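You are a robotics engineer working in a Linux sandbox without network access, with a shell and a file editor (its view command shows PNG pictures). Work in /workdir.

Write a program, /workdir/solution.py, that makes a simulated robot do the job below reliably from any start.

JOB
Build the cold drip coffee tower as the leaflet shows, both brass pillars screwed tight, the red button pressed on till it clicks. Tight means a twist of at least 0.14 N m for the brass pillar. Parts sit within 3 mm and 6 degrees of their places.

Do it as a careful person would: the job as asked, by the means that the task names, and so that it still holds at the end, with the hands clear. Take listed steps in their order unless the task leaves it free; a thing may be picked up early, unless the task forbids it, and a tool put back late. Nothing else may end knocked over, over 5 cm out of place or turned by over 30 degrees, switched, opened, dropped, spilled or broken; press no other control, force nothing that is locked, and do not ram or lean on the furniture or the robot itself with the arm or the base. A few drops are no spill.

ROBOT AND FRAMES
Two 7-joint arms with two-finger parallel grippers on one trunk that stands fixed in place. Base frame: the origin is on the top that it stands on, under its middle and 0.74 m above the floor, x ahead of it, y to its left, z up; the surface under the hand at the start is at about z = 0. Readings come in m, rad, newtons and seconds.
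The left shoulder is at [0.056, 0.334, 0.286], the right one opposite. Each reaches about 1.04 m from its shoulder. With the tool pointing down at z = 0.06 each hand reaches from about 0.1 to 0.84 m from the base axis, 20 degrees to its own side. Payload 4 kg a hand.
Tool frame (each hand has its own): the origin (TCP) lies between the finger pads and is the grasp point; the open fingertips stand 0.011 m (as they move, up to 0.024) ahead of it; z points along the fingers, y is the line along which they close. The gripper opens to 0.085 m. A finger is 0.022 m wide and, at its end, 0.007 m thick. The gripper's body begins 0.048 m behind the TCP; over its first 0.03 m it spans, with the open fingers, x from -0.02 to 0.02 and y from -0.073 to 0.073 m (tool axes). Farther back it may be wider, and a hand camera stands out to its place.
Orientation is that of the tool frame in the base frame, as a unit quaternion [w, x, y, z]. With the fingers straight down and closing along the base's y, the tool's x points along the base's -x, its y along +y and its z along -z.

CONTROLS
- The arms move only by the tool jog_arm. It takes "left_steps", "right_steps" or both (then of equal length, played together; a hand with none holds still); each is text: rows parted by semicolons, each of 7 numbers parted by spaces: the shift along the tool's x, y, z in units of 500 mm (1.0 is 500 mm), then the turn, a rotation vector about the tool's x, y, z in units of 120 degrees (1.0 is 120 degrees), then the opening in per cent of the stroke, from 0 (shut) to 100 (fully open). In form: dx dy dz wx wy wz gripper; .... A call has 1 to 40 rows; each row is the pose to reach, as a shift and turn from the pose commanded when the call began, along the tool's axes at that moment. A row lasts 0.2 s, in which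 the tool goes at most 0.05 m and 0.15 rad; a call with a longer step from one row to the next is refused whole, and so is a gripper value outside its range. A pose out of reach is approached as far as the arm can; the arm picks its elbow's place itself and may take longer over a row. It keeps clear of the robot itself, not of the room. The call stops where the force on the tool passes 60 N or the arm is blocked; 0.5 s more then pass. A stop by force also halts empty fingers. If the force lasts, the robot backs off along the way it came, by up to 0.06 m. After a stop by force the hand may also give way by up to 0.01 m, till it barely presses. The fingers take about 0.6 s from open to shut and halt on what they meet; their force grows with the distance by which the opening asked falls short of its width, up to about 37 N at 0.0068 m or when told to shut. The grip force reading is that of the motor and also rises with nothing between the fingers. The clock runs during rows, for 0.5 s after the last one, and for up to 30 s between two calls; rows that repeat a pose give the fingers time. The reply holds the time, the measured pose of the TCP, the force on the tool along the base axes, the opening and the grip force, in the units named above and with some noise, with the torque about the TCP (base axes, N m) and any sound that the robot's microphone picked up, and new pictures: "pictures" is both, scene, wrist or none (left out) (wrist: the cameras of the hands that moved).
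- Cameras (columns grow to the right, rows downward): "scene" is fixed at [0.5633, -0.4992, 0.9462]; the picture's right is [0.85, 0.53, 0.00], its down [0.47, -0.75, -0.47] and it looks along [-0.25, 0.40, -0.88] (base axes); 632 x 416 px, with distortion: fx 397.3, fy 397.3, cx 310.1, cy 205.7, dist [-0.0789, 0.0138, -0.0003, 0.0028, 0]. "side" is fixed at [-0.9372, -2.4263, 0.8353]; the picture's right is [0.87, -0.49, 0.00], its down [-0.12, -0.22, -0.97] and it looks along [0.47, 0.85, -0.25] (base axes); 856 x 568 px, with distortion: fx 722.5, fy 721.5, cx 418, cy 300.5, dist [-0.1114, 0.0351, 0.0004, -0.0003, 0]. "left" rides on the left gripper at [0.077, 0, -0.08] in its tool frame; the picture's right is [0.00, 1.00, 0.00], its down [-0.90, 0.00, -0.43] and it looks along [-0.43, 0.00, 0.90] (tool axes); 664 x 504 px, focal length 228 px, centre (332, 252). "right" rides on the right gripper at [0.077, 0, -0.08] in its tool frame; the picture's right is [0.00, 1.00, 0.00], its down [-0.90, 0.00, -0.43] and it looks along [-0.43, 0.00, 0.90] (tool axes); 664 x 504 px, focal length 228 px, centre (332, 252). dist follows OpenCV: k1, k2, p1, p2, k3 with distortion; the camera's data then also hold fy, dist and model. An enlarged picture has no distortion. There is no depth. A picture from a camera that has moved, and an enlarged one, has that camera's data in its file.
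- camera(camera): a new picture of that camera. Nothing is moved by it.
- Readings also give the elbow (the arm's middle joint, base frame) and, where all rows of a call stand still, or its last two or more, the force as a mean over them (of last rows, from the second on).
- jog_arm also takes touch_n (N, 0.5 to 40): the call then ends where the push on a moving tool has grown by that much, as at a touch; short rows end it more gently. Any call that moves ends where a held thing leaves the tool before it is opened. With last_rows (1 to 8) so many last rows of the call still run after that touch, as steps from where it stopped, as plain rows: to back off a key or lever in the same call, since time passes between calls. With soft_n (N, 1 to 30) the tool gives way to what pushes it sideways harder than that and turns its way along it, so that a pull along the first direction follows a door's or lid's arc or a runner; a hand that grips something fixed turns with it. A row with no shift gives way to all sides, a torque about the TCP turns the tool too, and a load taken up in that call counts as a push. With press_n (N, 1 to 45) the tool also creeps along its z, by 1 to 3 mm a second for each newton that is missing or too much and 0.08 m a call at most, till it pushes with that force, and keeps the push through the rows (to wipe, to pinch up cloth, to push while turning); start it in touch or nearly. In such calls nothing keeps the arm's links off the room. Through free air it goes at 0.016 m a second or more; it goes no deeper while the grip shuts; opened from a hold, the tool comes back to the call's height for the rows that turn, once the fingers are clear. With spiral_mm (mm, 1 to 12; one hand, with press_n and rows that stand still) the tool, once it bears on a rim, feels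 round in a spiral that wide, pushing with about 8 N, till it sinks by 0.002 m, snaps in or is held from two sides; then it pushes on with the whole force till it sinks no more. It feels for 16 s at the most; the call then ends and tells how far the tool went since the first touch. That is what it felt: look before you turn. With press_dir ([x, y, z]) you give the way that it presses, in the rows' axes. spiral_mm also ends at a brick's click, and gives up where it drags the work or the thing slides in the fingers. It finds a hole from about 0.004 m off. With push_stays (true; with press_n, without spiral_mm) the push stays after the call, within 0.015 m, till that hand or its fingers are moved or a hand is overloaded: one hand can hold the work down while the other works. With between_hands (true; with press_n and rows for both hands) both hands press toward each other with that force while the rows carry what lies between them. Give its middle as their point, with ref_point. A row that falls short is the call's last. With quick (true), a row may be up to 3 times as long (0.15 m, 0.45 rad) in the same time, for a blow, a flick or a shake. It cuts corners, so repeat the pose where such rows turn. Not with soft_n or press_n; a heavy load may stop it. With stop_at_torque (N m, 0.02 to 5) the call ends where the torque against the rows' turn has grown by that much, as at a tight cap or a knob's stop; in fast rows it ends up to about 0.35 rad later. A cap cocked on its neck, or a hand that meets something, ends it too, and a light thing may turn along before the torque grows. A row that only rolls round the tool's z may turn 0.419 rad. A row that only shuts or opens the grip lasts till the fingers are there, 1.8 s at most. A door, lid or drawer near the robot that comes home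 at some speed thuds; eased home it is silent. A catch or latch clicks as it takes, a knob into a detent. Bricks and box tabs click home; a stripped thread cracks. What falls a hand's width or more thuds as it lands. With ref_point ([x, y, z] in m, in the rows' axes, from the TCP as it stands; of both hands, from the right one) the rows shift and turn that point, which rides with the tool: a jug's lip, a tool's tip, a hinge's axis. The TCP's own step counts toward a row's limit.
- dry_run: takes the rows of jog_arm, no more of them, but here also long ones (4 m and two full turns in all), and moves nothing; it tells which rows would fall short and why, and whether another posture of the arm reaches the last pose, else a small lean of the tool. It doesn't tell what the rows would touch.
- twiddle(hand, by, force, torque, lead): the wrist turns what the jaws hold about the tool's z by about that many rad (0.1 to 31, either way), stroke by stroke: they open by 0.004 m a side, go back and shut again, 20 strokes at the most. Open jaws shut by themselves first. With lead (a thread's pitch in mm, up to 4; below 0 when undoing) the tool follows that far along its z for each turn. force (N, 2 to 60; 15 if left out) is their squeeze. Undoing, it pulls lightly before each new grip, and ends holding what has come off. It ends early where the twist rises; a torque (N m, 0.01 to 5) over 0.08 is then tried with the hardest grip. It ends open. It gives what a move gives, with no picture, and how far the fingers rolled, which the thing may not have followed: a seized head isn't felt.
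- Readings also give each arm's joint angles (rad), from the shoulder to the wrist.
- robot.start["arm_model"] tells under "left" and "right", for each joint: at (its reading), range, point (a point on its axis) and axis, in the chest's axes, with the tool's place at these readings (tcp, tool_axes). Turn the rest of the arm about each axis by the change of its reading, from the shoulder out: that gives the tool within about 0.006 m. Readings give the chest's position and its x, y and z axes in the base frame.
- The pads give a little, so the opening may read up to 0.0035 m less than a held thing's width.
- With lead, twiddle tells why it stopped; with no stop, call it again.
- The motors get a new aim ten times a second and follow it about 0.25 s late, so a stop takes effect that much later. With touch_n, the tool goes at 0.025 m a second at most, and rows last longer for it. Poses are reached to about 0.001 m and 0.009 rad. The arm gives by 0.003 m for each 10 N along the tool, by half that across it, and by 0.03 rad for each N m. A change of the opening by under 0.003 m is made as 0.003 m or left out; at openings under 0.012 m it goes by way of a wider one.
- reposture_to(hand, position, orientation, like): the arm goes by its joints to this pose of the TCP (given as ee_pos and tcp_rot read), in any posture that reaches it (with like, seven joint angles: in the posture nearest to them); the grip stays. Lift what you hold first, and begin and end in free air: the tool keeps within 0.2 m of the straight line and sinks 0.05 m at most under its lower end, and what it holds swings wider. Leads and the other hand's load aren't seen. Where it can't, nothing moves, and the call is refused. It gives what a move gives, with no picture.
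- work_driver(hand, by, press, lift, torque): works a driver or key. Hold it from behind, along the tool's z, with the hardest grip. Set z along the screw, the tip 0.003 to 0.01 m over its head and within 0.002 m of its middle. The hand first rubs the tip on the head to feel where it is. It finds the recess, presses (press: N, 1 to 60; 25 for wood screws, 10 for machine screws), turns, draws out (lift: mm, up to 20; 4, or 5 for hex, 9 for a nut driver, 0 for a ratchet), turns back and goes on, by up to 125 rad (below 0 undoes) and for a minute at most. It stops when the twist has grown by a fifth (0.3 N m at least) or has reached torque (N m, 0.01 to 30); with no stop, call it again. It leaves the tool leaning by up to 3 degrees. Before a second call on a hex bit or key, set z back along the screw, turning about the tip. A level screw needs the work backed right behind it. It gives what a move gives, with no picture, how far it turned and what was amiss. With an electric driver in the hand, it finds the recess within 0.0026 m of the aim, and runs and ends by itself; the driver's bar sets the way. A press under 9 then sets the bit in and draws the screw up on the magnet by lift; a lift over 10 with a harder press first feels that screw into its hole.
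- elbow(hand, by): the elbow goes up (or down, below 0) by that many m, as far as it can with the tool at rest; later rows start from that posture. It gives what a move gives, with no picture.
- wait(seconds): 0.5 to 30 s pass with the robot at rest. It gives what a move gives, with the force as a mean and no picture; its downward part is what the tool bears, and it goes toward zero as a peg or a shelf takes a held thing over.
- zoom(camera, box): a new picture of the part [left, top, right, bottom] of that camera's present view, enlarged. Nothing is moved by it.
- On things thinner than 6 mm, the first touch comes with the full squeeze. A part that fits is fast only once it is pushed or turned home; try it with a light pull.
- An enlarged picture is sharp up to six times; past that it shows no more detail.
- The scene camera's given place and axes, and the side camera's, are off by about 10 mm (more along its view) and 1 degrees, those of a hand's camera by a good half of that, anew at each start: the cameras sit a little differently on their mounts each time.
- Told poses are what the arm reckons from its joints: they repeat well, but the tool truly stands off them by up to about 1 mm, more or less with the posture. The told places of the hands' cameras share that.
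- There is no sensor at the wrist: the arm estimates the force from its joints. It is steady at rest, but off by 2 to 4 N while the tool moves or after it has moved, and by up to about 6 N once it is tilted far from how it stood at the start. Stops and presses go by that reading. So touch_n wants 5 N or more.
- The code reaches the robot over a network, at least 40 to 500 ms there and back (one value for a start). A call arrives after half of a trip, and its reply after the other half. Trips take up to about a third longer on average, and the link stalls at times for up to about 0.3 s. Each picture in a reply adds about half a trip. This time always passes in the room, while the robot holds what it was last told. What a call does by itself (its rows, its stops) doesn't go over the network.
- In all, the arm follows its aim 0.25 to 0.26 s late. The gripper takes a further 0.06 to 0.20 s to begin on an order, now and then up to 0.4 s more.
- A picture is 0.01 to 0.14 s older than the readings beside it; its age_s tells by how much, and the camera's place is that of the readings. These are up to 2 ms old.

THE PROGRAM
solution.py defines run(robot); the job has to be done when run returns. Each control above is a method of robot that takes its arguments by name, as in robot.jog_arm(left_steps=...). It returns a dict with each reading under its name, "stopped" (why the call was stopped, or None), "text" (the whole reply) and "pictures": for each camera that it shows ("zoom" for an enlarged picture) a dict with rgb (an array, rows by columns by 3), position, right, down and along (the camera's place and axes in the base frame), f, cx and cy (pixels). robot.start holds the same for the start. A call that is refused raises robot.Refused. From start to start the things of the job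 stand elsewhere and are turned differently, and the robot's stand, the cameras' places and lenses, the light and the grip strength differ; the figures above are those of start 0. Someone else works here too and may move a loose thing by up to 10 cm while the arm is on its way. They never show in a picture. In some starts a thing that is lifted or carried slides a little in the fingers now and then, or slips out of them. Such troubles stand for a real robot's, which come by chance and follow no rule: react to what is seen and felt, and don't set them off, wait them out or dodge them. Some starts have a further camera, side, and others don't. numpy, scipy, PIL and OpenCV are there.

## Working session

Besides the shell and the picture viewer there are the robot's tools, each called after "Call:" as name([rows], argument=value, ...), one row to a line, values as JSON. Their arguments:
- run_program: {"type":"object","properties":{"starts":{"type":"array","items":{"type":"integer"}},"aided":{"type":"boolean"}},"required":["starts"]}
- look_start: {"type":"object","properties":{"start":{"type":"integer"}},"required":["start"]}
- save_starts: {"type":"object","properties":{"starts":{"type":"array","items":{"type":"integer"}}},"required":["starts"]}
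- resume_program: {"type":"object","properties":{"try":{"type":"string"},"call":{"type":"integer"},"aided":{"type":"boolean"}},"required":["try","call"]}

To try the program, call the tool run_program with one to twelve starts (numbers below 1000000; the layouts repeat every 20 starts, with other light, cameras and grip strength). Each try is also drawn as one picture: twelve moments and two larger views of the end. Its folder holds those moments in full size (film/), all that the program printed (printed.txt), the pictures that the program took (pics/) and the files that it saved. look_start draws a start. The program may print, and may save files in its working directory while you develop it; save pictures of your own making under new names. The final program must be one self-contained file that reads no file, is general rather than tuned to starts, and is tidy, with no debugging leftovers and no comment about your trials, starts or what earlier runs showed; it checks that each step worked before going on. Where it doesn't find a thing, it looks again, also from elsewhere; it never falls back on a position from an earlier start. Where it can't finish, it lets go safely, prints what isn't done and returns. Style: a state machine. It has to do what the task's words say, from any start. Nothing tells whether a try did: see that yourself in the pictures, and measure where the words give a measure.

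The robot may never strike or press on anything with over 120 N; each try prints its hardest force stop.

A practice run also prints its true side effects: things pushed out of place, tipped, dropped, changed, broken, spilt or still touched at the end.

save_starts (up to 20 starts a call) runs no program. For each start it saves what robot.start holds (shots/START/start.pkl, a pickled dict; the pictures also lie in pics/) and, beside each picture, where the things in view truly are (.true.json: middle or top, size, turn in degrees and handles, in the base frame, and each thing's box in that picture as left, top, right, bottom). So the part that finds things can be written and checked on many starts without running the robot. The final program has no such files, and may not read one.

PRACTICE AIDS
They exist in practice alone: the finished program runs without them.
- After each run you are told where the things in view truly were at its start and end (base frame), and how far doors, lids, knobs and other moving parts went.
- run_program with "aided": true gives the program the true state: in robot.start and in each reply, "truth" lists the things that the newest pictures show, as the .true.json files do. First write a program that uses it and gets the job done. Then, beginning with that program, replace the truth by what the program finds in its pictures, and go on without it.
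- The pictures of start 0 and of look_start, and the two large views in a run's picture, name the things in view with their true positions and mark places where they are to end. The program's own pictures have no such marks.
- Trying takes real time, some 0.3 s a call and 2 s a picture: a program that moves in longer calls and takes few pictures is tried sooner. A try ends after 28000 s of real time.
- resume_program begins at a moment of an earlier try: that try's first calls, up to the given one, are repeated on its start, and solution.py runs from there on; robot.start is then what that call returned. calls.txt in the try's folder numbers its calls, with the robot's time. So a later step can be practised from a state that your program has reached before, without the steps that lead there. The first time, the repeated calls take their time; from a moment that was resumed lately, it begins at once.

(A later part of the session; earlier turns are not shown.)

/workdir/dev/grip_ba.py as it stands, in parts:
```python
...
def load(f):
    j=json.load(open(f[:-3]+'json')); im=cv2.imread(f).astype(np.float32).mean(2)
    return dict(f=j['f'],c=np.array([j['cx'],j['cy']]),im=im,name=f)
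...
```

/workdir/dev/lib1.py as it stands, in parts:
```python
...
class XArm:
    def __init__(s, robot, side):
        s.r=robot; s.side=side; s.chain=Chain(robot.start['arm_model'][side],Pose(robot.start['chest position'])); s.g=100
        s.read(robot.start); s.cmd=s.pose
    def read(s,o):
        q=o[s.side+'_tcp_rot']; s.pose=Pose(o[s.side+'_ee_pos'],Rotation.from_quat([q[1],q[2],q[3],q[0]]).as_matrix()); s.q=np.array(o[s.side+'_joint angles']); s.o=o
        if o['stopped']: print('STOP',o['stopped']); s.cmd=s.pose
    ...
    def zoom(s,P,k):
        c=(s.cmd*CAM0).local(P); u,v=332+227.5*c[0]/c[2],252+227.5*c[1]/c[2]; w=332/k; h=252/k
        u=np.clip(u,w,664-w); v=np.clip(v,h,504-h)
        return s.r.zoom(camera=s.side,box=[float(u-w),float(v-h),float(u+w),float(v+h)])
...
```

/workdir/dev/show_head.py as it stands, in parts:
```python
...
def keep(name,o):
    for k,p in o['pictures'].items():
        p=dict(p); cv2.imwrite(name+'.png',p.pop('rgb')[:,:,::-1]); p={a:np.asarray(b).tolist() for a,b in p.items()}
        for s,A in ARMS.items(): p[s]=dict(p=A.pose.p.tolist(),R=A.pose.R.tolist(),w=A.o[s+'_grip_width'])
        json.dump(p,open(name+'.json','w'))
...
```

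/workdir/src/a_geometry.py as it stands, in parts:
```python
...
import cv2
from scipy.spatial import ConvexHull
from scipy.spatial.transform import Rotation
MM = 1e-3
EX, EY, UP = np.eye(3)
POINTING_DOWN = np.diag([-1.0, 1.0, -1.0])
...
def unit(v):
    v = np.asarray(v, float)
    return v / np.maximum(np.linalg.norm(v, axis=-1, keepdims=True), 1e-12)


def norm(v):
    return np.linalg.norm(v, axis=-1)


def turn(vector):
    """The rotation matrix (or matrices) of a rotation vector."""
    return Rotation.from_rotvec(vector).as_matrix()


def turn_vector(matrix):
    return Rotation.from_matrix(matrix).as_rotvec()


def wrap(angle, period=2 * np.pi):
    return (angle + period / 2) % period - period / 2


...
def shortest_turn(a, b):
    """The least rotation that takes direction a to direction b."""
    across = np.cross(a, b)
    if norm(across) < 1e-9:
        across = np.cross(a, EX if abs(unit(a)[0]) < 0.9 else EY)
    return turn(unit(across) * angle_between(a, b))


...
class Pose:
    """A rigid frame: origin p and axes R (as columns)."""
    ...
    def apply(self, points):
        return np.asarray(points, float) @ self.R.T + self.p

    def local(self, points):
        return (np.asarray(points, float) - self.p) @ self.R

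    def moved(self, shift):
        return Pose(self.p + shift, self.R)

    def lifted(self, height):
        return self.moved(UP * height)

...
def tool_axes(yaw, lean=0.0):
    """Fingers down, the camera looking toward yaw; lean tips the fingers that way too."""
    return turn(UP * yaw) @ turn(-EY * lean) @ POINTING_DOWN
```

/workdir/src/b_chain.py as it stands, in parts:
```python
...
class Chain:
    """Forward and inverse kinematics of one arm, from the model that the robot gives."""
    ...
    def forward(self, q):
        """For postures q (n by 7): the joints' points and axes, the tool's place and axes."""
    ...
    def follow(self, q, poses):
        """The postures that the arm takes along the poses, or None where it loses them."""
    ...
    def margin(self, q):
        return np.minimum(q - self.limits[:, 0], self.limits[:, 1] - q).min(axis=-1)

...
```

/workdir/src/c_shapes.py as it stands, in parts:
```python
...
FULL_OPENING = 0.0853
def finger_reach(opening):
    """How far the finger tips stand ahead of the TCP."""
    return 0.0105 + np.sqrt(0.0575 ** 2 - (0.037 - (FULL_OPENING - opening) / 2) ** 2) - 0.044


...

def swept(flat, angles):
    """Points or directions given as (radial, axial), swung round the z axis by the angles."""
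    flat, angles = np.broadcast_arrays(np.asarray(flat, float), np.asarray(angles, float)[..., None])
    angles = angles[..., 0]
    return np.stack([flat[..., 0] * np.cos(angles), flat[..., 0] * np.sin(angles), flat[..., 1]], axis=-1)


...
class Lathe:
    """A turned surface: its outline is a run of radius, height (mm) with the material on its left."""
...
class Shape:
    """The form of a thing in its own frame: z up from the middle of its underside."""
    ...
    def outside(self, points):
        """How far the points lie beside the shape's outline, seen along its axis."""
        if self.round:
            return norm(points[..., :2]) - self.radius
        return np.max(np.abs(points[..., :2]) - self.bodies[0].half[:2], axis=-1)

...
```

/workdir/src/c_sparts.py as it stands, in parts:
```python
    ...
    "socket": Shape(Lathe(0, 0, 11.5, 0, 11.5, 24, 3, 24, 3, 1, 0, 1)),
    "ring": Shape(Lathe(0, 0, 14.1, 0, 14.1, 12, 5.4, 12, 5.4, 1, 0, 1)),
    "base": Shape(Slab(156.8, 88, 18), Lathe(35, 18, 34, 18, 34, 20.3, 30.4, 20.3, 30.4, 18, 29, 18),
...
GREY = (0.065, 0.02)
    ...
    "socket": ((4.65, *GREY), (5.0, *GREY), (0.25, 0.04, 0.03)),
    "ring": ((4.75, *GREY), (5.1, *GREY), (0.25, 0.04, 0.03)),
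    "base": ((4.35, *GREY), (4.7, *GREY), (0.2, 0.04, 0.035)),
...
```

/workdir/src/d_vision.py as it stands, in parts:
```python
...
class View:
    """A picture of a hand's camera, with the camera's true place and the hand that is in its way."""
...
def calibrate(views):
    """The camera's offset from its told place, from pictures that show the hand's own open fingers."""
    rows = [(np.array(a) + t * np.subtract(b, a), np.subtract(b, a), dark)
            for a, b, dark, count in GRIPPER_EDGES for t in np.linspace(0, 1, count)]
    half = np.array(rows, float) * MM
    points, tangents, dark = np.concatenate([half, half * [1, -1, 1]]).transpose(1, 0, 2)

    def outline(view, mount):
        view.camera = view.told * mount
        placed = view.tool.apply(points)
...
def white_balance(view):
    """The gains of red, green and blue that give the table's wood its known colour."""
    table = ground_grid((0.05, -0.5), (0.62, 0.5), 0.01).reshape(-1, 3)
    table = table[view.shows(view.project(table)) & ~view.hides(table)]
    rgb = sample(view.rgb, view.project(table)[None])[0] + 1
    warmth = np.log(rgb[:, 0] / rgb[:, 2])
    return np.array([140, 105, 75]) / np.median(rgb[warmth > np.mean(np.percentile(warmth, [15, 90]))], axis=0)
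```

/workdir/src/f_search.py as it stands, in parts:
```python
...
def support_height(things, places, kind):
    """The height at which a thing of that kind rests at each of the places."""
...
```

```bash
cd /workdir
python3 - <<'E'
s=open('src/c_shapes.py').read()
s=s.replace('''def swept(flat, angles):''','''def hand_boxes(opening):
    """Boxes (middles and half sizes in the tool frame) that hold all of the hand; the first four are a finger."""
    y, z = opening / 2 / MM, finger_reach(opening) / MM
    finger = [(-11.5, 11.5, y, y + 7.2, z - 38, z), (-8.5, 8.5, y, y + 14.5, z - 40, z - 5),
              (-15, 15, y, y + 34, z - 48, z - 31), (-21, 21, y, y + 36, z - 62, z - 47)]
    mirrored = [(a, b, -d, -c, e, f) for a, b, c, d, e, f in finger]
    body = [(-21, 21, -65 - y / 4, 65 + y / 4, -100, -48), (-38, 38, -38, 38, -150, -68),
            (36, 99, -15, 15, -127, -84), (35, 82, -45, 45, -175, -140), (-47, 47, -47, 47, -350, -140)]
    bounds = np.reshape(finger + mirrored + body, (-1, 3, 2)) * MM
    return bounds.mean(axis=2), np.diff(bounds, axis=2)[:, :, 0] / 2


def box_corners(middles, halves):
    return middles[:, None] + halves[:, None] * (2 * np.array(list(np.ndindex(2, 2, 2))) - 1)


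def swept(flat, angles):''')
open('src/c_shapes.py','w').write(s)
s=open('src/c_sparts.py').read()
s=s.replace('''    "ring": Shape(''','''    "stand": Shape(Lathe(0, 0, 11.5, 0, 11.5, 24, 2.6, 24, 2.6, 85, 0, 85)),
    "ring": Shape(''')
s=s.replace('''    "ring": ((4.75''','''    "stand": ((4.65, *GREY), (5.0, *GREY), (0.25, 0.04, 0.03)),
    "ring": ((4.75''')
open('src/c_sparts.py','w').write(s)
s=open('src/b_chain.py').read()
open('src/b_chain.py','w').write(s)
E
cat > src/g_arm.py <<'E'


# ---------------------------------------------------------------------- arms

ROW_SHIFT, ROW_TURN, ROWS_A_CALL = 0.045, 0.14, 40
PICTURE = np.array([664.0, 504.0])
LINK_RADIUS = 0.055
TRUNK = np.array([(0, 0, 0.03), (-0.005, 0, 0.07), (-0.03, 0, 0.12), (-0.06, 0, 0.18), (-0.09, 0, 0.25)])


class Trouble(Exception):
    """Something did not go as it was meant to."""


class Slip(Trouble):
    """The held thing has left the fingers."""


def link_balls(joints):
    """Middles of balls along the upper arm and the forearm, for the joints' points of one or more postures."""
    shares = np.linspace(0, 1, 8)[:, None]
    return np.concatenate([joints[..., a, None, :] * (1 - shares) + joints[..., b, None, :] * shares
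                           for a, b in ((1, 3), (3, 5))], axis=-2)


class Arm:
    """One arm with its hand and camera: what it reads, what it holds and how it is moved."""

    def __init__(self, robot, side):
        start = robot.start
        self.robot, self.side, self.outward = robot, side, EY if side == "left" else -EY
        self.chain = Chain(start["arm_model"][side], Pose(start["chest position"], np.transpose(start["chest axes"])))
        self.column = self.chain.shoulder * [1, 1, 0] + UP * np.linspace(0, self.chain.shoulder[2], 8)[:, None]
        self.other, self.load, self.mount, self.gain = None, None, Pose(), 1.0
        self.take_in(start)
        self.aim, self.asked = self.pose, FULL_OPENING

    def take_in(self, reply):
        reading = {key[len(self.side) + 1:]: value for key, value in reply.items() if key.startswith(self.side)}
        w, x, y, z = reading["tcp_rot"]
        self.pose = Pose(reading["ee_pos"], Rotation.from_quat([x, y, z, w]).as_matrix())
        self.posture, self.opening = np.array(reading["joint angles"]), reading["grip_width"]
        self.force = np.array(reading.get("mean force", reading["wrist_force"]))
        self.told = reply["text"]

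    @property
    def held(self):
        """The load, where it is in the room."""
        return self.load.at(self.pose * self.load.pose)

    @property
    def joints(self):
        return self.chain.forward(self.posture[None])[0][0]

    def line(self, start, end, step=ROW_SHIFT, posture=None):
        """Poses along a straight move; from a given posture, the hand turns the way that its wrist has room."""
        swings = [shortest_turn(-UP, pose.axis) for pose in (start, end)]
        first, last = (Pose(R=swing.T @ pose.R @ POINTING_DOWN).yaw for swing, pose in zip(swings, (start, end)))
        swing, change, spin = turn_vector(swings[0]), np.subtract(*map(turn_vector, swings[::-1])), wrap(last - first)
        if posture is not None:
            a, b = (pose.p - self.chain.hand * pose.axis - self.chain.shoulder for pose in (start, end))
            sense = -self.outward[1]
            wrist = posture[6] + sense * (spin - np.arctan2(b[1], b[0]) + np.arctan2(a[1], a[0]))
            spin += sense * (wrap(wrist) - wrist)
        count = int(max(norm(end.p - start.p) / step, (norm(change) + abs(spin)) / ROW_TURN)) + 1
        return [Pose(start.p + share * (end.p - start.p), turn(swing + share * change) @ tool_axes(first + share * spin))
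                for share in np.arange(1, count + 1) / count]

    def jog(self, poses, opening=None, **options):
        """Goes through the poses, a row each. Returns why the robot stopped before their end, if it did."""
        self.asked = self.asked if opening is None else float(np.clip(opening, 0, FULL_OPENING))
        for i in range(0, len(poses), ROWS_A_CALL):
            part = poses[i:i + ROWS_A_CALL]
            rows = [(*self.aim.local(pose.p) / 0.5, *turn_vector(self.aim.R.T @ pose.R) / np.radians(120),
                     100 * self.asked / FULL_OPENING) for pose in part]
            steps = ";".join(" ".join(f"{number:.6f}" for number in row) for row in rows)
            stop = self.command(self.robot.jog_arm, **{f"{self.side}_steps": steps}, **options)
            if stop or "press_n" in options:
                return stop
            if norm(self.pose.p - part[-1].p) > 0.008 or norm(turn_vector(self.pose.R.T @ part[-1].R)) > 0.06:
                return "it fell short"
            self.aim = part[-1]
        return None

    def command(self, control, **arguments):
        """Calls one of the robot's controls and goes on from where that leaves the hand."""
        reply = control(**arguments)
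        self.take_in(reply)
        self.aim = self.pose
        if self.load and "left the tool" in (reply["stopped"] or ""):
            raise Slip(f"the {self.load.kind} slipped out of the fingers")
        return reply["stopped"]

    def travel(self, poses, opening=None, **options):
        """Goes through the poses in free air."""
        stop = self.jog(poses, opening, **options)
        if stop:
            raise Trouble(f"the {self.side} arm stopped: {stop}")

    def go(self, goal, opening=None, step=ROW_SHIFT, **options):
        self.travel(self.line(self.aim, goal, step), opening, **options)

    def settle(self, goal, within=0.25 * MM):
        """Goes to a pose nearby and corrects what the arm misses it by."""
        self.go(goal, step=0.01)
        for _ in range(3):
            miss = goal.p - self.pose.p
            if norm(miss[:2]) < within:
                break
            self.go(self.aim.moved(miss))

    def grip(self, opening):
        self.travel([self.aim], opening)

    def raise_elbow(self):
        self.command(self.robot.elbow, hand=self.side, by=0.2)

    def blocks(self):
        """Convex blocks that cover the arm, without its hand."""
        ball = 0.9 * LINK_RADIUS * unit(np.array(list(np.ndindex(3, 3, 3))) - 1.0)
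        return [middle + ball for middle in (*self.column, *link_balls(self.joints))]

    def calibrate_camera(self):
        """Learns where the camera sits and how it renders colours. The hand has to be open."""
        pictures = [self.picture(), self.picture(PICTURE * [0.5, 0.75], 2)]
        self.mount, _ = calibrate([View(picture, opening=self.opening) for picture in pictures])
        self.gain = white_balance(View(pictures[0], self.mount, self.opening))

    def picture(self, middle=PICTURE / 2, times=1):
        if times <= 1:
            return self.robot.camera(camera=self.side)["pictures"][self.side]
        half = PICTURE / 2 / times
        middle = np.clip(middle, half, PICTURE - half)
        box = [float(edge) for edge in (*(middle - half), *(middle + half))]
        return self.robot.zoom(camera=self.side, box=box)["pictures"]["zoom"]

    def look(self, point=None, radius=None):
        """A new view: the whole one, or an enlarged one of a ball round a point."""
        if point is None:
            picture = self.picture()
        else:
            seen = (self.pose * HAND_CAMERA * self.mount).local(point)
            depth = max(seen[2], 0.03)
            picture = self.picture(PICTURE / 2 + 228 * seen[:2] / depth, min(6, 1.1 * depth ** 2 / norm(seen) / radius))
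        other_hand = self.other.pose.apply(box_corners(*hand_boxes(self.other.opening)))
        trunk = TRUNK[:, None] + box_corners(np.zeros((1, 3)), np.full((1, 3), 0.045))
        return View(picture, self.mount, self.opening, self.gain, [*self.blocks(), *self.other.blocks(), *other_hand, *trunk])
E
cat > src/h_room.py <<'E'


# ------------------------------------------------------------------ planning

TRAVEL_HEIGHT = 0.13
TRAVEL_GAP = 0.015


class Room:
    """All that one arm has to keep clear of, and the ways between it."""

    def __init__(self, arm, things, walls):
        self.arm, self.things, self.walls = arm, things, walls
        other = arm.other
        hand = other.pose.apply([(0, -0.035, -0.01), (0, 0.035, -0.01), (0, -0.04, -0.06), (0, 0.04, -0.06),
                                 (0.06, 0, -0.11), (0.03, 0, -0.16), (0, 0, -0.11), (0, 0, -0.21), (0, 0, -0.26)])
        self.balls = np.concatenate([TRUNK, other.column, link_balls(other.joints), hand])
        solid = [thing.pose.apply(thing.shape.points) for thing in things if thing.kind != "mat"]
        balls = np.concatenate([self.balls, arm.column])
        self.points = np.concatenate([balls, *solid])
        self.radii = LINK_RADIUS * (np.arange(len(self.points)) < len(balls))
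        self.tree = cKDTree(np.concatenate([[(0, 0, -1)], *solid]))

    def gap(self, pose, opening, load=None, spared=0):
        """How far the hand at a pose, and its load, keep from all things but the table and the mats."""
        middles, halves = hand_boxes(opening)
        near = norm(self.points - pose.apply((0.02, 0, -0.13))) < 0.27
        points, radii = pose.local(self.points[near]), self.radii[near]
        beyond = np.abs(points[:, None] - middles) - halves
        gaps = (norm(np.maximum(beyond, 0)) + np.minimum(beyond.max(axis=2), 0)).min(axis=1, initial=1)
        if load:
            points = load.pose.local(points)
            gaps = np.minimum(gaps, np.maximum(load.shape.outside(points),
                                               np.abs(points[:, 2] - load.shape.height / 2) - load.shape.height / 2))
        corners = pose.apply(box_corners(middles, halves))
        return min((gaps - radii).min(initial=0.1), (self.walls - corners[..., :2]).min())

    def headroom(self, pose, opening):
        """How far the hand at a pose keeps above the table and the mats."""
        corners = pose.apply(box_corners(*hand_boxes(opening)).reshape(-1, 3))
        return (corners[:, 2] - support_height(self.things, corners, "hand")).min()

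    def follows(self, posture, poses):
        """The posture in which the arm ends if it can go through the poses with room to spare, else None."""
        postures = self.arm.chain.follow(posture, poses)
        if postures is None:
            return None
        margins = self.arm.chain.margin(postures)
        links = link_balls(self.arm.chain.forward(postures)[0])[:, 2:].reshape(-1, 3)
        gap = min(self.tree.query(links)[0].min(), (self.walls - links[:, :2]).min(), links[:, 2].min(),
                  norm(links[:, None] - self.balls).min() - LINK_RADIUS) - LINK_RADIUS
        free = margins.min() > min(0.06, self.arm.chain.margin(posture) - 0.01) and margins[-1] > 0.06
        return postures[-1] if free and gap > 0.025 else None

    def route(self, goal, opening, onward=()):
        """The rows of a free way to a pose, from which the arm can go on to the onward poses; or None."""
        arm, start = self.arm, self.arm.aim
        least = min(TRAVEL_GAP, *(self.gap(pose, opening, arm.load) - MM for pose in (start, goal)))
        hang = max(0.025, start.p[2] - arm.held.pose.apply(arm.load.shape.points)[:, 2].min() if arm.load else 0)
        hub = 0.36 * EX + 0.22 * arm.outward
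        for height in np.arange(TRAVEL_HEIGHT + hang, 0.46, 0.05):
            first, last = (pose.lifted(max(0, height - pose.p[2])) for pose in (start, goal))
            for middle in ([], [Pose(hub + UP * max(first.p[2], last.p[2]), first.R)]):
                rows = self._rows([start, first, *middle, last, goal], onward)
                if rows and all(self.gap(pose, opening, arm.load) > least for pose in rows):
                    return rows
        return None

    def _rows(self, corners, onward):
        """The rows from corner to corner, if the arm can follow them."""
        rows, posture, corners = [], self.arm.posture, [*corners, *onward]
        for i, (start, end) in enumerate(zip(corners, corners[1:])):
            if norm(end.p - start.p) + norm(end.R - start.R).sum() < 1e-6:
                continue
            leg = self.arm.line(start, end, 0.04, posture)
            posture = self.follows(posture, leg)
            if posture is None:
                return None
            if i < len(corners) - len(onward) - 1:
                rows += [*leg, end]
        return rows[:-1] or [corners[0]]
E
sed -i 's/from scipy.spatial import ConvexHull/from scipy.spatial import ConvexHull, cKDTree/' src/a_geometry.py
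python3 - <<'E'
import cv2
im=cv2.imread('/workdir/start0/pics/000_side.png'); cv2.imwrite('/workdir/dev/t.png',cv2.resize(im[60:420,330:760],None,fx=2,fy=2,interpolation=cv2.INTER_CUBIC))
E
```

```text
(no output)
```

View /workdir/dev/t.png

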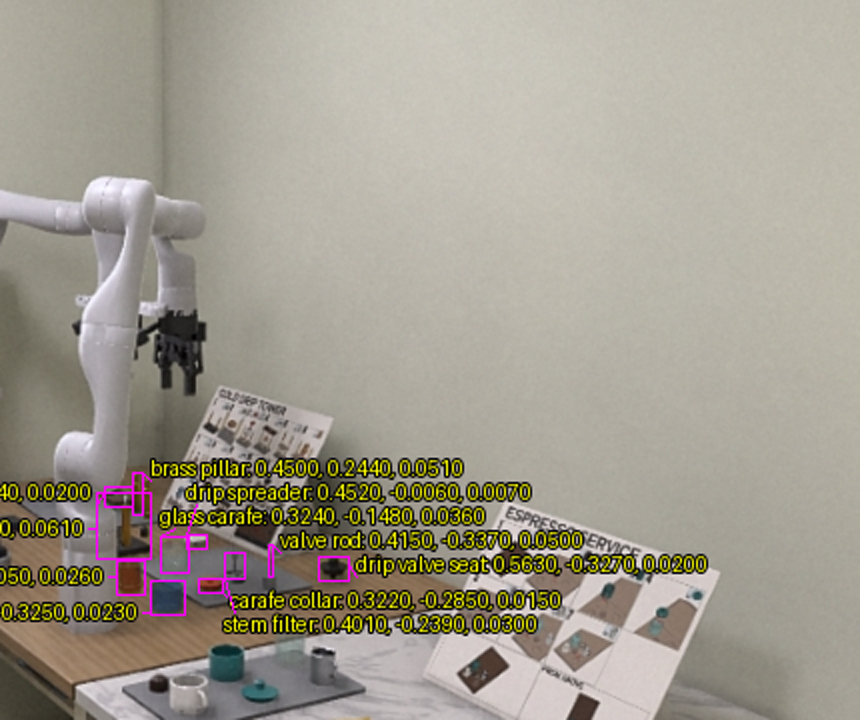

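```bash
cd /workdir; python3 - <<'E'
exec(open('dev/common.py').read())
im=cv2.imread('shots/0/pics/000_side.png'); j=json.load(open('shots/0/pics/000_side.json'))
im=cv2.resize(im,None,fx=3,fy=3,interpolation=cv2.INTER_CUBIC)
R=np.array([j['right'],j['down'],j['along']]); 
def pr(P):
    c=(np.array(P)-j['position'])@R.T; return (c[:2]/c[2]*722+[418,300.5])*3
for P in TRUNK: cv2.circle(im,tuple(pr(P).astype(int)),40,(0,0,255),1)
for z in np.arange(0,.8,.1): cv2.circle(im,tuple(pr([0,0,z]).astype(int)),3,(0,255,0),-1)
cv2.imwrite('dev/t.png',im[300:1200,600:1400])
E
```

```text
(no output)
```

View /workdir/dev/t.png

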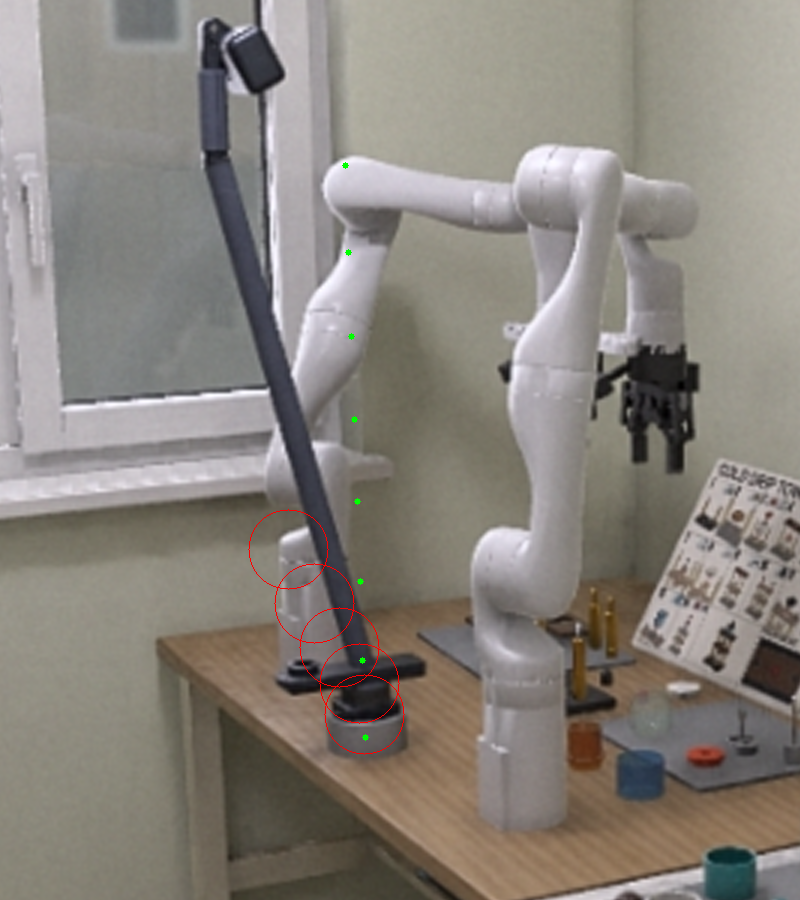

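```bash
cd /workdir; python3 - <<'E'
s=open('src/g_arm.py').read()
s=s.replace("TRUNK = np.array([(0, 0, 0.03), (-0.005, 0, 0.07), (-0.03, 0, 0.12), (-0.06, 0, 0.18), (-0.09, 0, 0.25)])",
"TRUNK = np.array([(0, 0, 0.03), (0.04, 0, 0.085), (-0.07, 0, 0.085)] + [(-0.03 * i, 0, 0.1 + 0.1 * i) for i in range(6)])")
open('src/g_arm.py','w').write(s)
E
cat > dev/build.py <<'E'
"""build.py [tail.py]: concatenates src (+ a dev tail) into solution.py"""
import sys,glob
s=''.join(open(f).read() for f in sorted(glob.glob('/workdir/src/*.py')))
for t in sys.argv[1:]: s+='\n\n'+open(t).read()
open('/workdir/solution.py','w').write(s)
compile(s,'solution.py','exec'); print(len(s.splitlines()),'lines')
E
cat > dev/tail_survey.py <<'E'
import pickle
SURVEY={"right":[(.40,-.08,-20),(.47,-.33,-45),(.27,-.42,-110),(.20,-.13,-70)],"left":[(.38,.14,15),(.47,.33,45),(.19,.18,70)]}
def run(robot):
    R,L=Arm(robot,'right'),Arm(robot,'left'); R.other,L.other=L,R; rec=[]; log=open('log.txt','w')
    for A in (R,L): A.calibrate_camera(); A.go(Pose([*A.aim.p[:2],.34],A.aim.R))
    for A in (R,L):
        for i,(x,y,yaw) in enumerate(SURVEY[A.side]):
            ax=tool_axes(np.radians(yaw),np.radians(-8)); goal=Pose([x,y,.40]-ax@HAND_CAMERA.p,ax)
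            rows=Room(A,[],np.array([.66,.62])).route(goal,FULL_OPENING)
            if rows is None: print('no route',A.side,i,A.posture); continue
            qp=A.chain.follow(A.posture,rows)[-1]
            A.travel(rows); print(A.side,i,len(rows),np.round(A.posture,2),'pred',np.round(np.abs(qp-A.posture).max(),2),np.round(1000*(A.pose.p-goal.p),1),file=log)
            if i==0:
                e=A.joints[3]; A.raise_elbow(); print('elbow',e.round(3),A.joints[3].round(3),np.round(A.posture,2),np.round(1000*(A.pose.p-goal.p),1),A.told[:200].replace('\n','|'),file=log)
            for v in (A.look(),A.look(A.pose.apply(HAND_CAMERA.p)*[1,1,0],.2)):
                rec.append(dict(side=A.side,mount=(A.mount.p,A.mount.R),gain=A.gain,free=v.free.astype(np.float16)))
    # settling statistics
    g=R.aim.moved([.05,0,-.05])
    for k in range(3):
        g=g.moved([.02,-.02,0]); R.go(g); out=[np.round(1000*(R.pose.p-g.p),2)]
        for j in range(3): R.go(R.aim.moved(g.p-R.pose.p)); out.append(np.round(1000*(R.pose.p-g.p),2))
        R.go(R.aim.lifted(-.02),step=.002,touch_n=7); out.append(np.round(1000*(R.pose.p-g.p),2)); print(*out,R.force,file=log)
    print(R.told,file=log)
    import gzip; pickle.dump(rec,gzip.open('rec.pkl.gz','wb')); log.close()
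E
python3 dev/build.py dev/tail_survey.py
```

```text
1136 lines
```

Call:
run_program(starts=[1,35])

```text
start 1: the program ran to its end; ended at 53 s after 44 calls; force stops 0; side effects: none; picture: runs/012_start1/film.png
truly, at the start (base frame, m): drip tower base middle [0.234, 0.001, 0.061], turned -59.0 degrees; cork coaster middle [0.185, 0.171, 0.021], turned -93.0 degrees; glass carafe middle [0.366, -0.406, 0.036], turned 98.0 degrees; carafe collar middle [0.359, -0.161, 0.015], turned 116.0 degrees; walnut deck middle [0.259, 0.327, 0.02], turned -93.0 degrees; walnut deck middle [0.349, 0.322, 0.02], turned -93.0 degrees; pillar finial middle [0.296, 0.214, 0.019], turned -124.0 degrees; pillar finial middle [0.347, -0.064, 0.011], turned -91.0 degrees; amber coffee chamber middle [0.023, -0.111, 0.026], turned -158.0 degrees; stem filter middle [0.284, -0.24, 0.03], turned 29.0 degrees; drip spreader middle [0.456, -0.286, 0.007], turned 88.0 degrees; drip valve seat middle [0.348, -0.319, 0.028], turned -159.0 degrees; valve rod middle [0.315, -0.387, 0.05], turned -90.0 degrees; blue water tank middle [0.093, -0.428, 0.023], turned 116.0 degrees; tank lid middle [0.157, -0.331, 0.016], turned 65.0 degrees; brass pillar middle [0.347, 0.202, 0.051], turned -93.0 degrees
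truly, at the end (base frame, m): drip tower base middle [0.234, 0.001, 0.061], turned -59.0 degrees; cork coaster middle [0.185, 0.171, 0.021], turned -93.0 degrees; glass carafe middle [0.366, -0.406, 0.036], turned 98.0 degrees; carafe collar middle [0.359, -0.161, 0.015], turned 116.0 degrees; walnut deck middle [0.259, 0.327, 0.02], turned -93.0 degrees; walnut deck middle [0.349, 0.322, 0.02], turned -93.0 degrees; pillar finial middle [0.296, 0.214, 0.019], turned -124.0 degrees; pillar finial middle [0.347, -0.064, 0.011], turned -91.0 degrees; amber coffee chamber middle [0.023, -0.111, 0.026], turned -158.0 degrees; stem filter middle [0.284, -0.24, 0.03], turned 29.0 degrees; drip spreader middle [0.456, -0.286, 0.007], turned 88.0 degrees; drip valve seat middle [0.348, -0.319, 0.028], turned -159.0 degrees; valve rod middle [0.315, -0.387, 0.05], turned -90.0 degrees; blue water tank middle [0.093, -0.428, 0.023], turned 116.0 degrees; tank lid middle [0.157, -0.331, 0.016], turned 65.0 degrees; brass pillar middle [0.347, 0.202, 0.051], turned -93.0 degrees

start 35: the program ran to its end; ended at 49 s after 45 calls; force stops 0; side effects: none; picture: runs/012_start35/film.png
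truly, at the start (base frame, m): drip tower base middle [0.32, 0.106, 0.061], turned -95.0 degrees; cork coaster middle [0.31, 0.26, 0.021], turned -90.0 degrees; glass carafe middle [0.495, -0.244, 0.036], turned -54.0 degrees; carafe collar middle [0.327, -0.264, 0.015], turned 65.0 degrees; walnut deck middle [0.375, 0.42, 0.02], turned -90.0 degrees; walnut deck middle [0.465, 0.42, 0.02], turned -90.0 degrees; pillar finial middle [0.419, 0.315, 0.019], turned -5.0 degrees; pillar finial middle [0.68, 0.342, 0.011], turned 24.0 degrees; amber coffee chamber middle [0.445, 0.027, 0.026], turned -101.0 degrees; stem filter middle [0.396, -0.18, 0.03], turned 119.0 degrees; drip spreader middle [0.152, -0.009, 0.007], turned -17.0 degrees; drip valve seat middle [0.432, -0.375, 0.02], turned 173.0 degrees; valve rod middle [0.415, -0.287, 0.05], turned -90.0 degrees; blue water tank middle [0.574, -0.344, 0.023], turned 95.0 degrees; tank lid middle [0.432, -0.089, 0.018], turned -60.0 degrees; brass pillar middle [0.47, 0.3, 0.051], turned -90.0 degrees
truly, at the end (base frame, m): drip tower base middle [0.32, 0.106, 0.061], turned -95.0 degrees; cork coaster middle [0.31, 0.26, 0.021], turned -90.0 degrees; glass carafe middle [0.495, -0.244, 0.036], turned -54.0 degrees; carafe collar middle [0.327, -0.264, 0.015], turned 65.0 degrees; walnut deck middle [0.375, 0.42, 0.02], turned -90.0 degrees; walnut deck middle [0.465, 0.42, 0.02], turned -90.0 degrees; pillar finial middle [0.419, 0.315, 0.019], turned -5.0 degrees; amber coffee chamber middle [0.445, 0.027, 0.026], turned -101.0 degrees; stem filter middle [0.396, -0.18, 0.03], turned 119.0 degrees; drip spreader middle [0.152, -0.009, 0.007], turned -17.0 degrees; drip valve seat middle [0.432, -0.375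, 0.02], turned 173.0 degrees; valve rod middle [0.415, -0.287, 0.05], turned -90.0 degrees; blue water tank middle [0.574, -0.344, 0.023], turned 95.0 degrees; tank lid middle [0.432, -0.089, 0.018], turned -60.0 degrees; brass pillar middle [0.47, 0.3, 0.051], turned -90.0 degrees; brass pillar middle [0.47, 0.245, 0.051], turned -90.0 degrees
```

```bash
cd /workdir; cat runs/012_start1/log.txt | cut -c1-330; head -12 runs/012_start35/log.txt | cut -c1-200; ls runs/012_start1/pics | grep png | tr '\n' ' '
```

```text
right 0 4 [ 0.08  0.52 -0.65  1.27  0.19  1.52  2.11] pred 0.0 [-0.5  0.2  0. ]
elbow [ 0.266 -0.321  0.653] [ 0.255 -0.308  0.658] [ 0.14  0.49 -0.52  1.28  0.12  1.51  2.17] [-0.6 -0.   0.1] time: 7.2|left_ee_pos: [0.4095, 0.2073, 0.3402]|left_tcp_rot: [0.001, -0.003, 1.0, 0.002]|left_wrist_force: [-0.1, -0.5, 0.6]|left_ft_torque: [0.11, -0.02, -0.13]|left_grip_width: 0.0852|left_gripper_
right 1 7 [-0.37  0.47 -0.36  1.27  0.07  1.53  2.39] pred 0.01 [-0.6  0.8  0.4]
right 2 10 [-0.82 -0.11  0.02  1.96 -0.12  1.36  2.09] pred 0.02 [-0.8  0.5  0.1]
right 3 8 [-0.46 -0.32 -0.66  2.04 -0.33  1.4   1.81] pred 0.02 [-0.3  2.1  0. ]
left 0 3 [-0.24  0.54 -1.02  1.39  0.34  1.53  2.12] pred 0.0 [0.  0.6 0.1]
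elbow [0.264 0.389 0.649] [0.222 0.331 0.674] [ 0.03  0.4  -0.51  1.4   0.1   1.48  2.36] [-0.2  0.8  0.4] time: 22.9|left_ee_pos: [0.4427, 0.1577, 0.3105]|left_tcp_rot: [-0.069, -0.129, 0.989, -0.007]|left_wrist_force: [-1.2, 1.4, 0.1]|left_ft_torque: [-0.26, -0.06, -0.02]|left_grip_width: 0.0852|left_gri
left 1 6 [-0.35  0.47 -0.32  1.28  0.04  1.52  2.41] pred 0.02 [-0.8 -1.  -1.2]
left 2 9 [-0.32 -0.35 -0.37  2.1  -0.26  1.41  1.94] pred 0.02 [ 0.2 -1.9 -0.6]
[ 0.13  0.09 -0.26] [-0.87  0.69  0.74] [ 0.23 -0.11 -0.06] [ 0.23 -0.11  0.04] [  0.73  -0.31 -20.26] [-1.2  0.9  3.2]
[-0.67  0.39  0.14] [ 0.13 -0.11  0.14] [ 0.03 -0.11  0.14] [ 0.03 -0.11  0.14] [  0.23   0.39 -20.26] [ 1.  -0.6  1.9]
[0.23 0.99 0.24] [-0.37  0.29 -0.86] [ 0.43 -0.51  0.24] [-0.47  0.29 -0.06] [ -0.27   0.09 -19.76] [-1.4  1.7  1.1]
time: 52.4
left_ee_pos: [0.2125, 0.2393, 0.3095]
left_tcp_rot: [-0.059, -0.573, 0.817, -0.042]
left_wrist_force: [-0.8, 0.4, 2.6]
left_ft_torque: [-0.02, -0.02, -0.05]
left_grip_width: 0.0852
left_gripper_force: 0.0
left_joint angles: [-0.316, -0.347, -0.368, 2.105, -0.265, 1.414, 1.937]
left_elbow: [-0.0801, 0.2898, 0.6811]
right_ee_pos: [0.332, -0.2511, 0.2403]
right_tcp_rot: [-0.057, 0.575, 0.815, 0.04]
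right_wrist_force: [-1.4, 1.7, 1.1]
right_ft_torque: [-0.18, -0.12, 0.16]
right_grip_width: 0.0852
right_gripper_force: 0.0
right_joint angles: [-0.51, 0.077, -0.674, 2.042, -0.103, 1.066, 1.801]
right_elbow: [0.0821, -0.35, 0.706]
right joints allow a turn about the tool's z of: [4.887, -1.222]
chest position: [-0.0001, -0.0001, 0.2859]
chest axes: [[1.0, 0.0, 0.0], [0.0, 1.0, 0.0], [0.0, 0.0, 1.0]]
right 0 4 [ 0.38  0.45 -0.11  1.28 -0.06  1.51  2.32] pred 0.02 [ 0.2 -0.   0.2]
elbow [ 0.23  -0.268  0.665] [ 0.23  -0.268  0.666] [ 0.38  0.44 -0.11  1.28 -0.05  1.51  2.32] [ 0.3 -0.2  0.2] time: 5.9|left_ee_pos: [0.4194, 0.3451, 0.3398]|left_tcp_rot: [0.0, 0.0, 1.0, 0.0]|left
right 1 7 [-0.1   0.44  0.08  1.28 -0.11  1.53  2.55] pred 0.01 [-0.4  1.3  0.4]
right 2 10 [-0.39 -0.13  0.39  1.97 -0.08  1.35  2.02] pred 0.02 [-1.   1.   0.2]
right 3 8 [ 0.08 -0.26 -0.31  2.06 -0.22  1.33  1.59] pred 0.07 [-0.8  1.   0.2]
left 0 45 [ 0.44  0.35  0.13  1.43 -0.12  1.48  2.58] pred 0.02 [ 0.8  0.3 -0.7]
elbow [0.194 0.272 0.681] [0.193 0.272 0.681] [ 0.45  0.35  0.13  1.43 -0.12  1.48  2.57] [ 0.5  0.3 -0.2] time: 25.9|left_ee_pos: [0.4434, 0.1572, 0.3099]|left_tcp_rot: [-0.066, -0.13, 0.989, -0.011]
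left 1 6 [ 0.04  0.46  0.33  1.28 -0.21  1.56  2.64] pred 0.01 [-0.7 -0.1 -0.2]
left 2 9 [ 0.37 -0.32  0.06  2.1  -0.12  1.37  1.63] pred 0.01 [ 0.2 -0.4  2.1]
[-0.37  0.39 -0.26] [-0.27  0.59  0.54] [-0.07 -0.61 -0.56] [-0.27  0.59  0.64] [ -0.57   0.49 -19.56] [-1.8  0.   2. ]
[-0.47  0.39  0.64] [-0.47  0.29 -0.86] [-0.67  0.19  0.34] [ 0.53 -0.41  0.44] [  0.53  -0.41 -20.16] [-0.8  0.1  1.6]
[-1.17  0.29  0.54] [ 0.03  0.19 -0.56] [ 0.13  0.69 -0.16] [-0.07 -0.41  0.74] [ -0.17  -0.91 -19.76] [-1.9  2.8  2.7]
000_left.png 000_right.png 000_scene.png 000_side.png 001_right.png 002_zoom.png 004_left.png 005_zoom.png 010_right.png 011_zoom.png 013_right.png 015_zoom.png 017_right.png 018_zoom.png 021_right.png 022_zoom.png 025_left.png 027_zoom.png 029_left.png 030_zoom.png 033_left.png 034_zoom.png 
```

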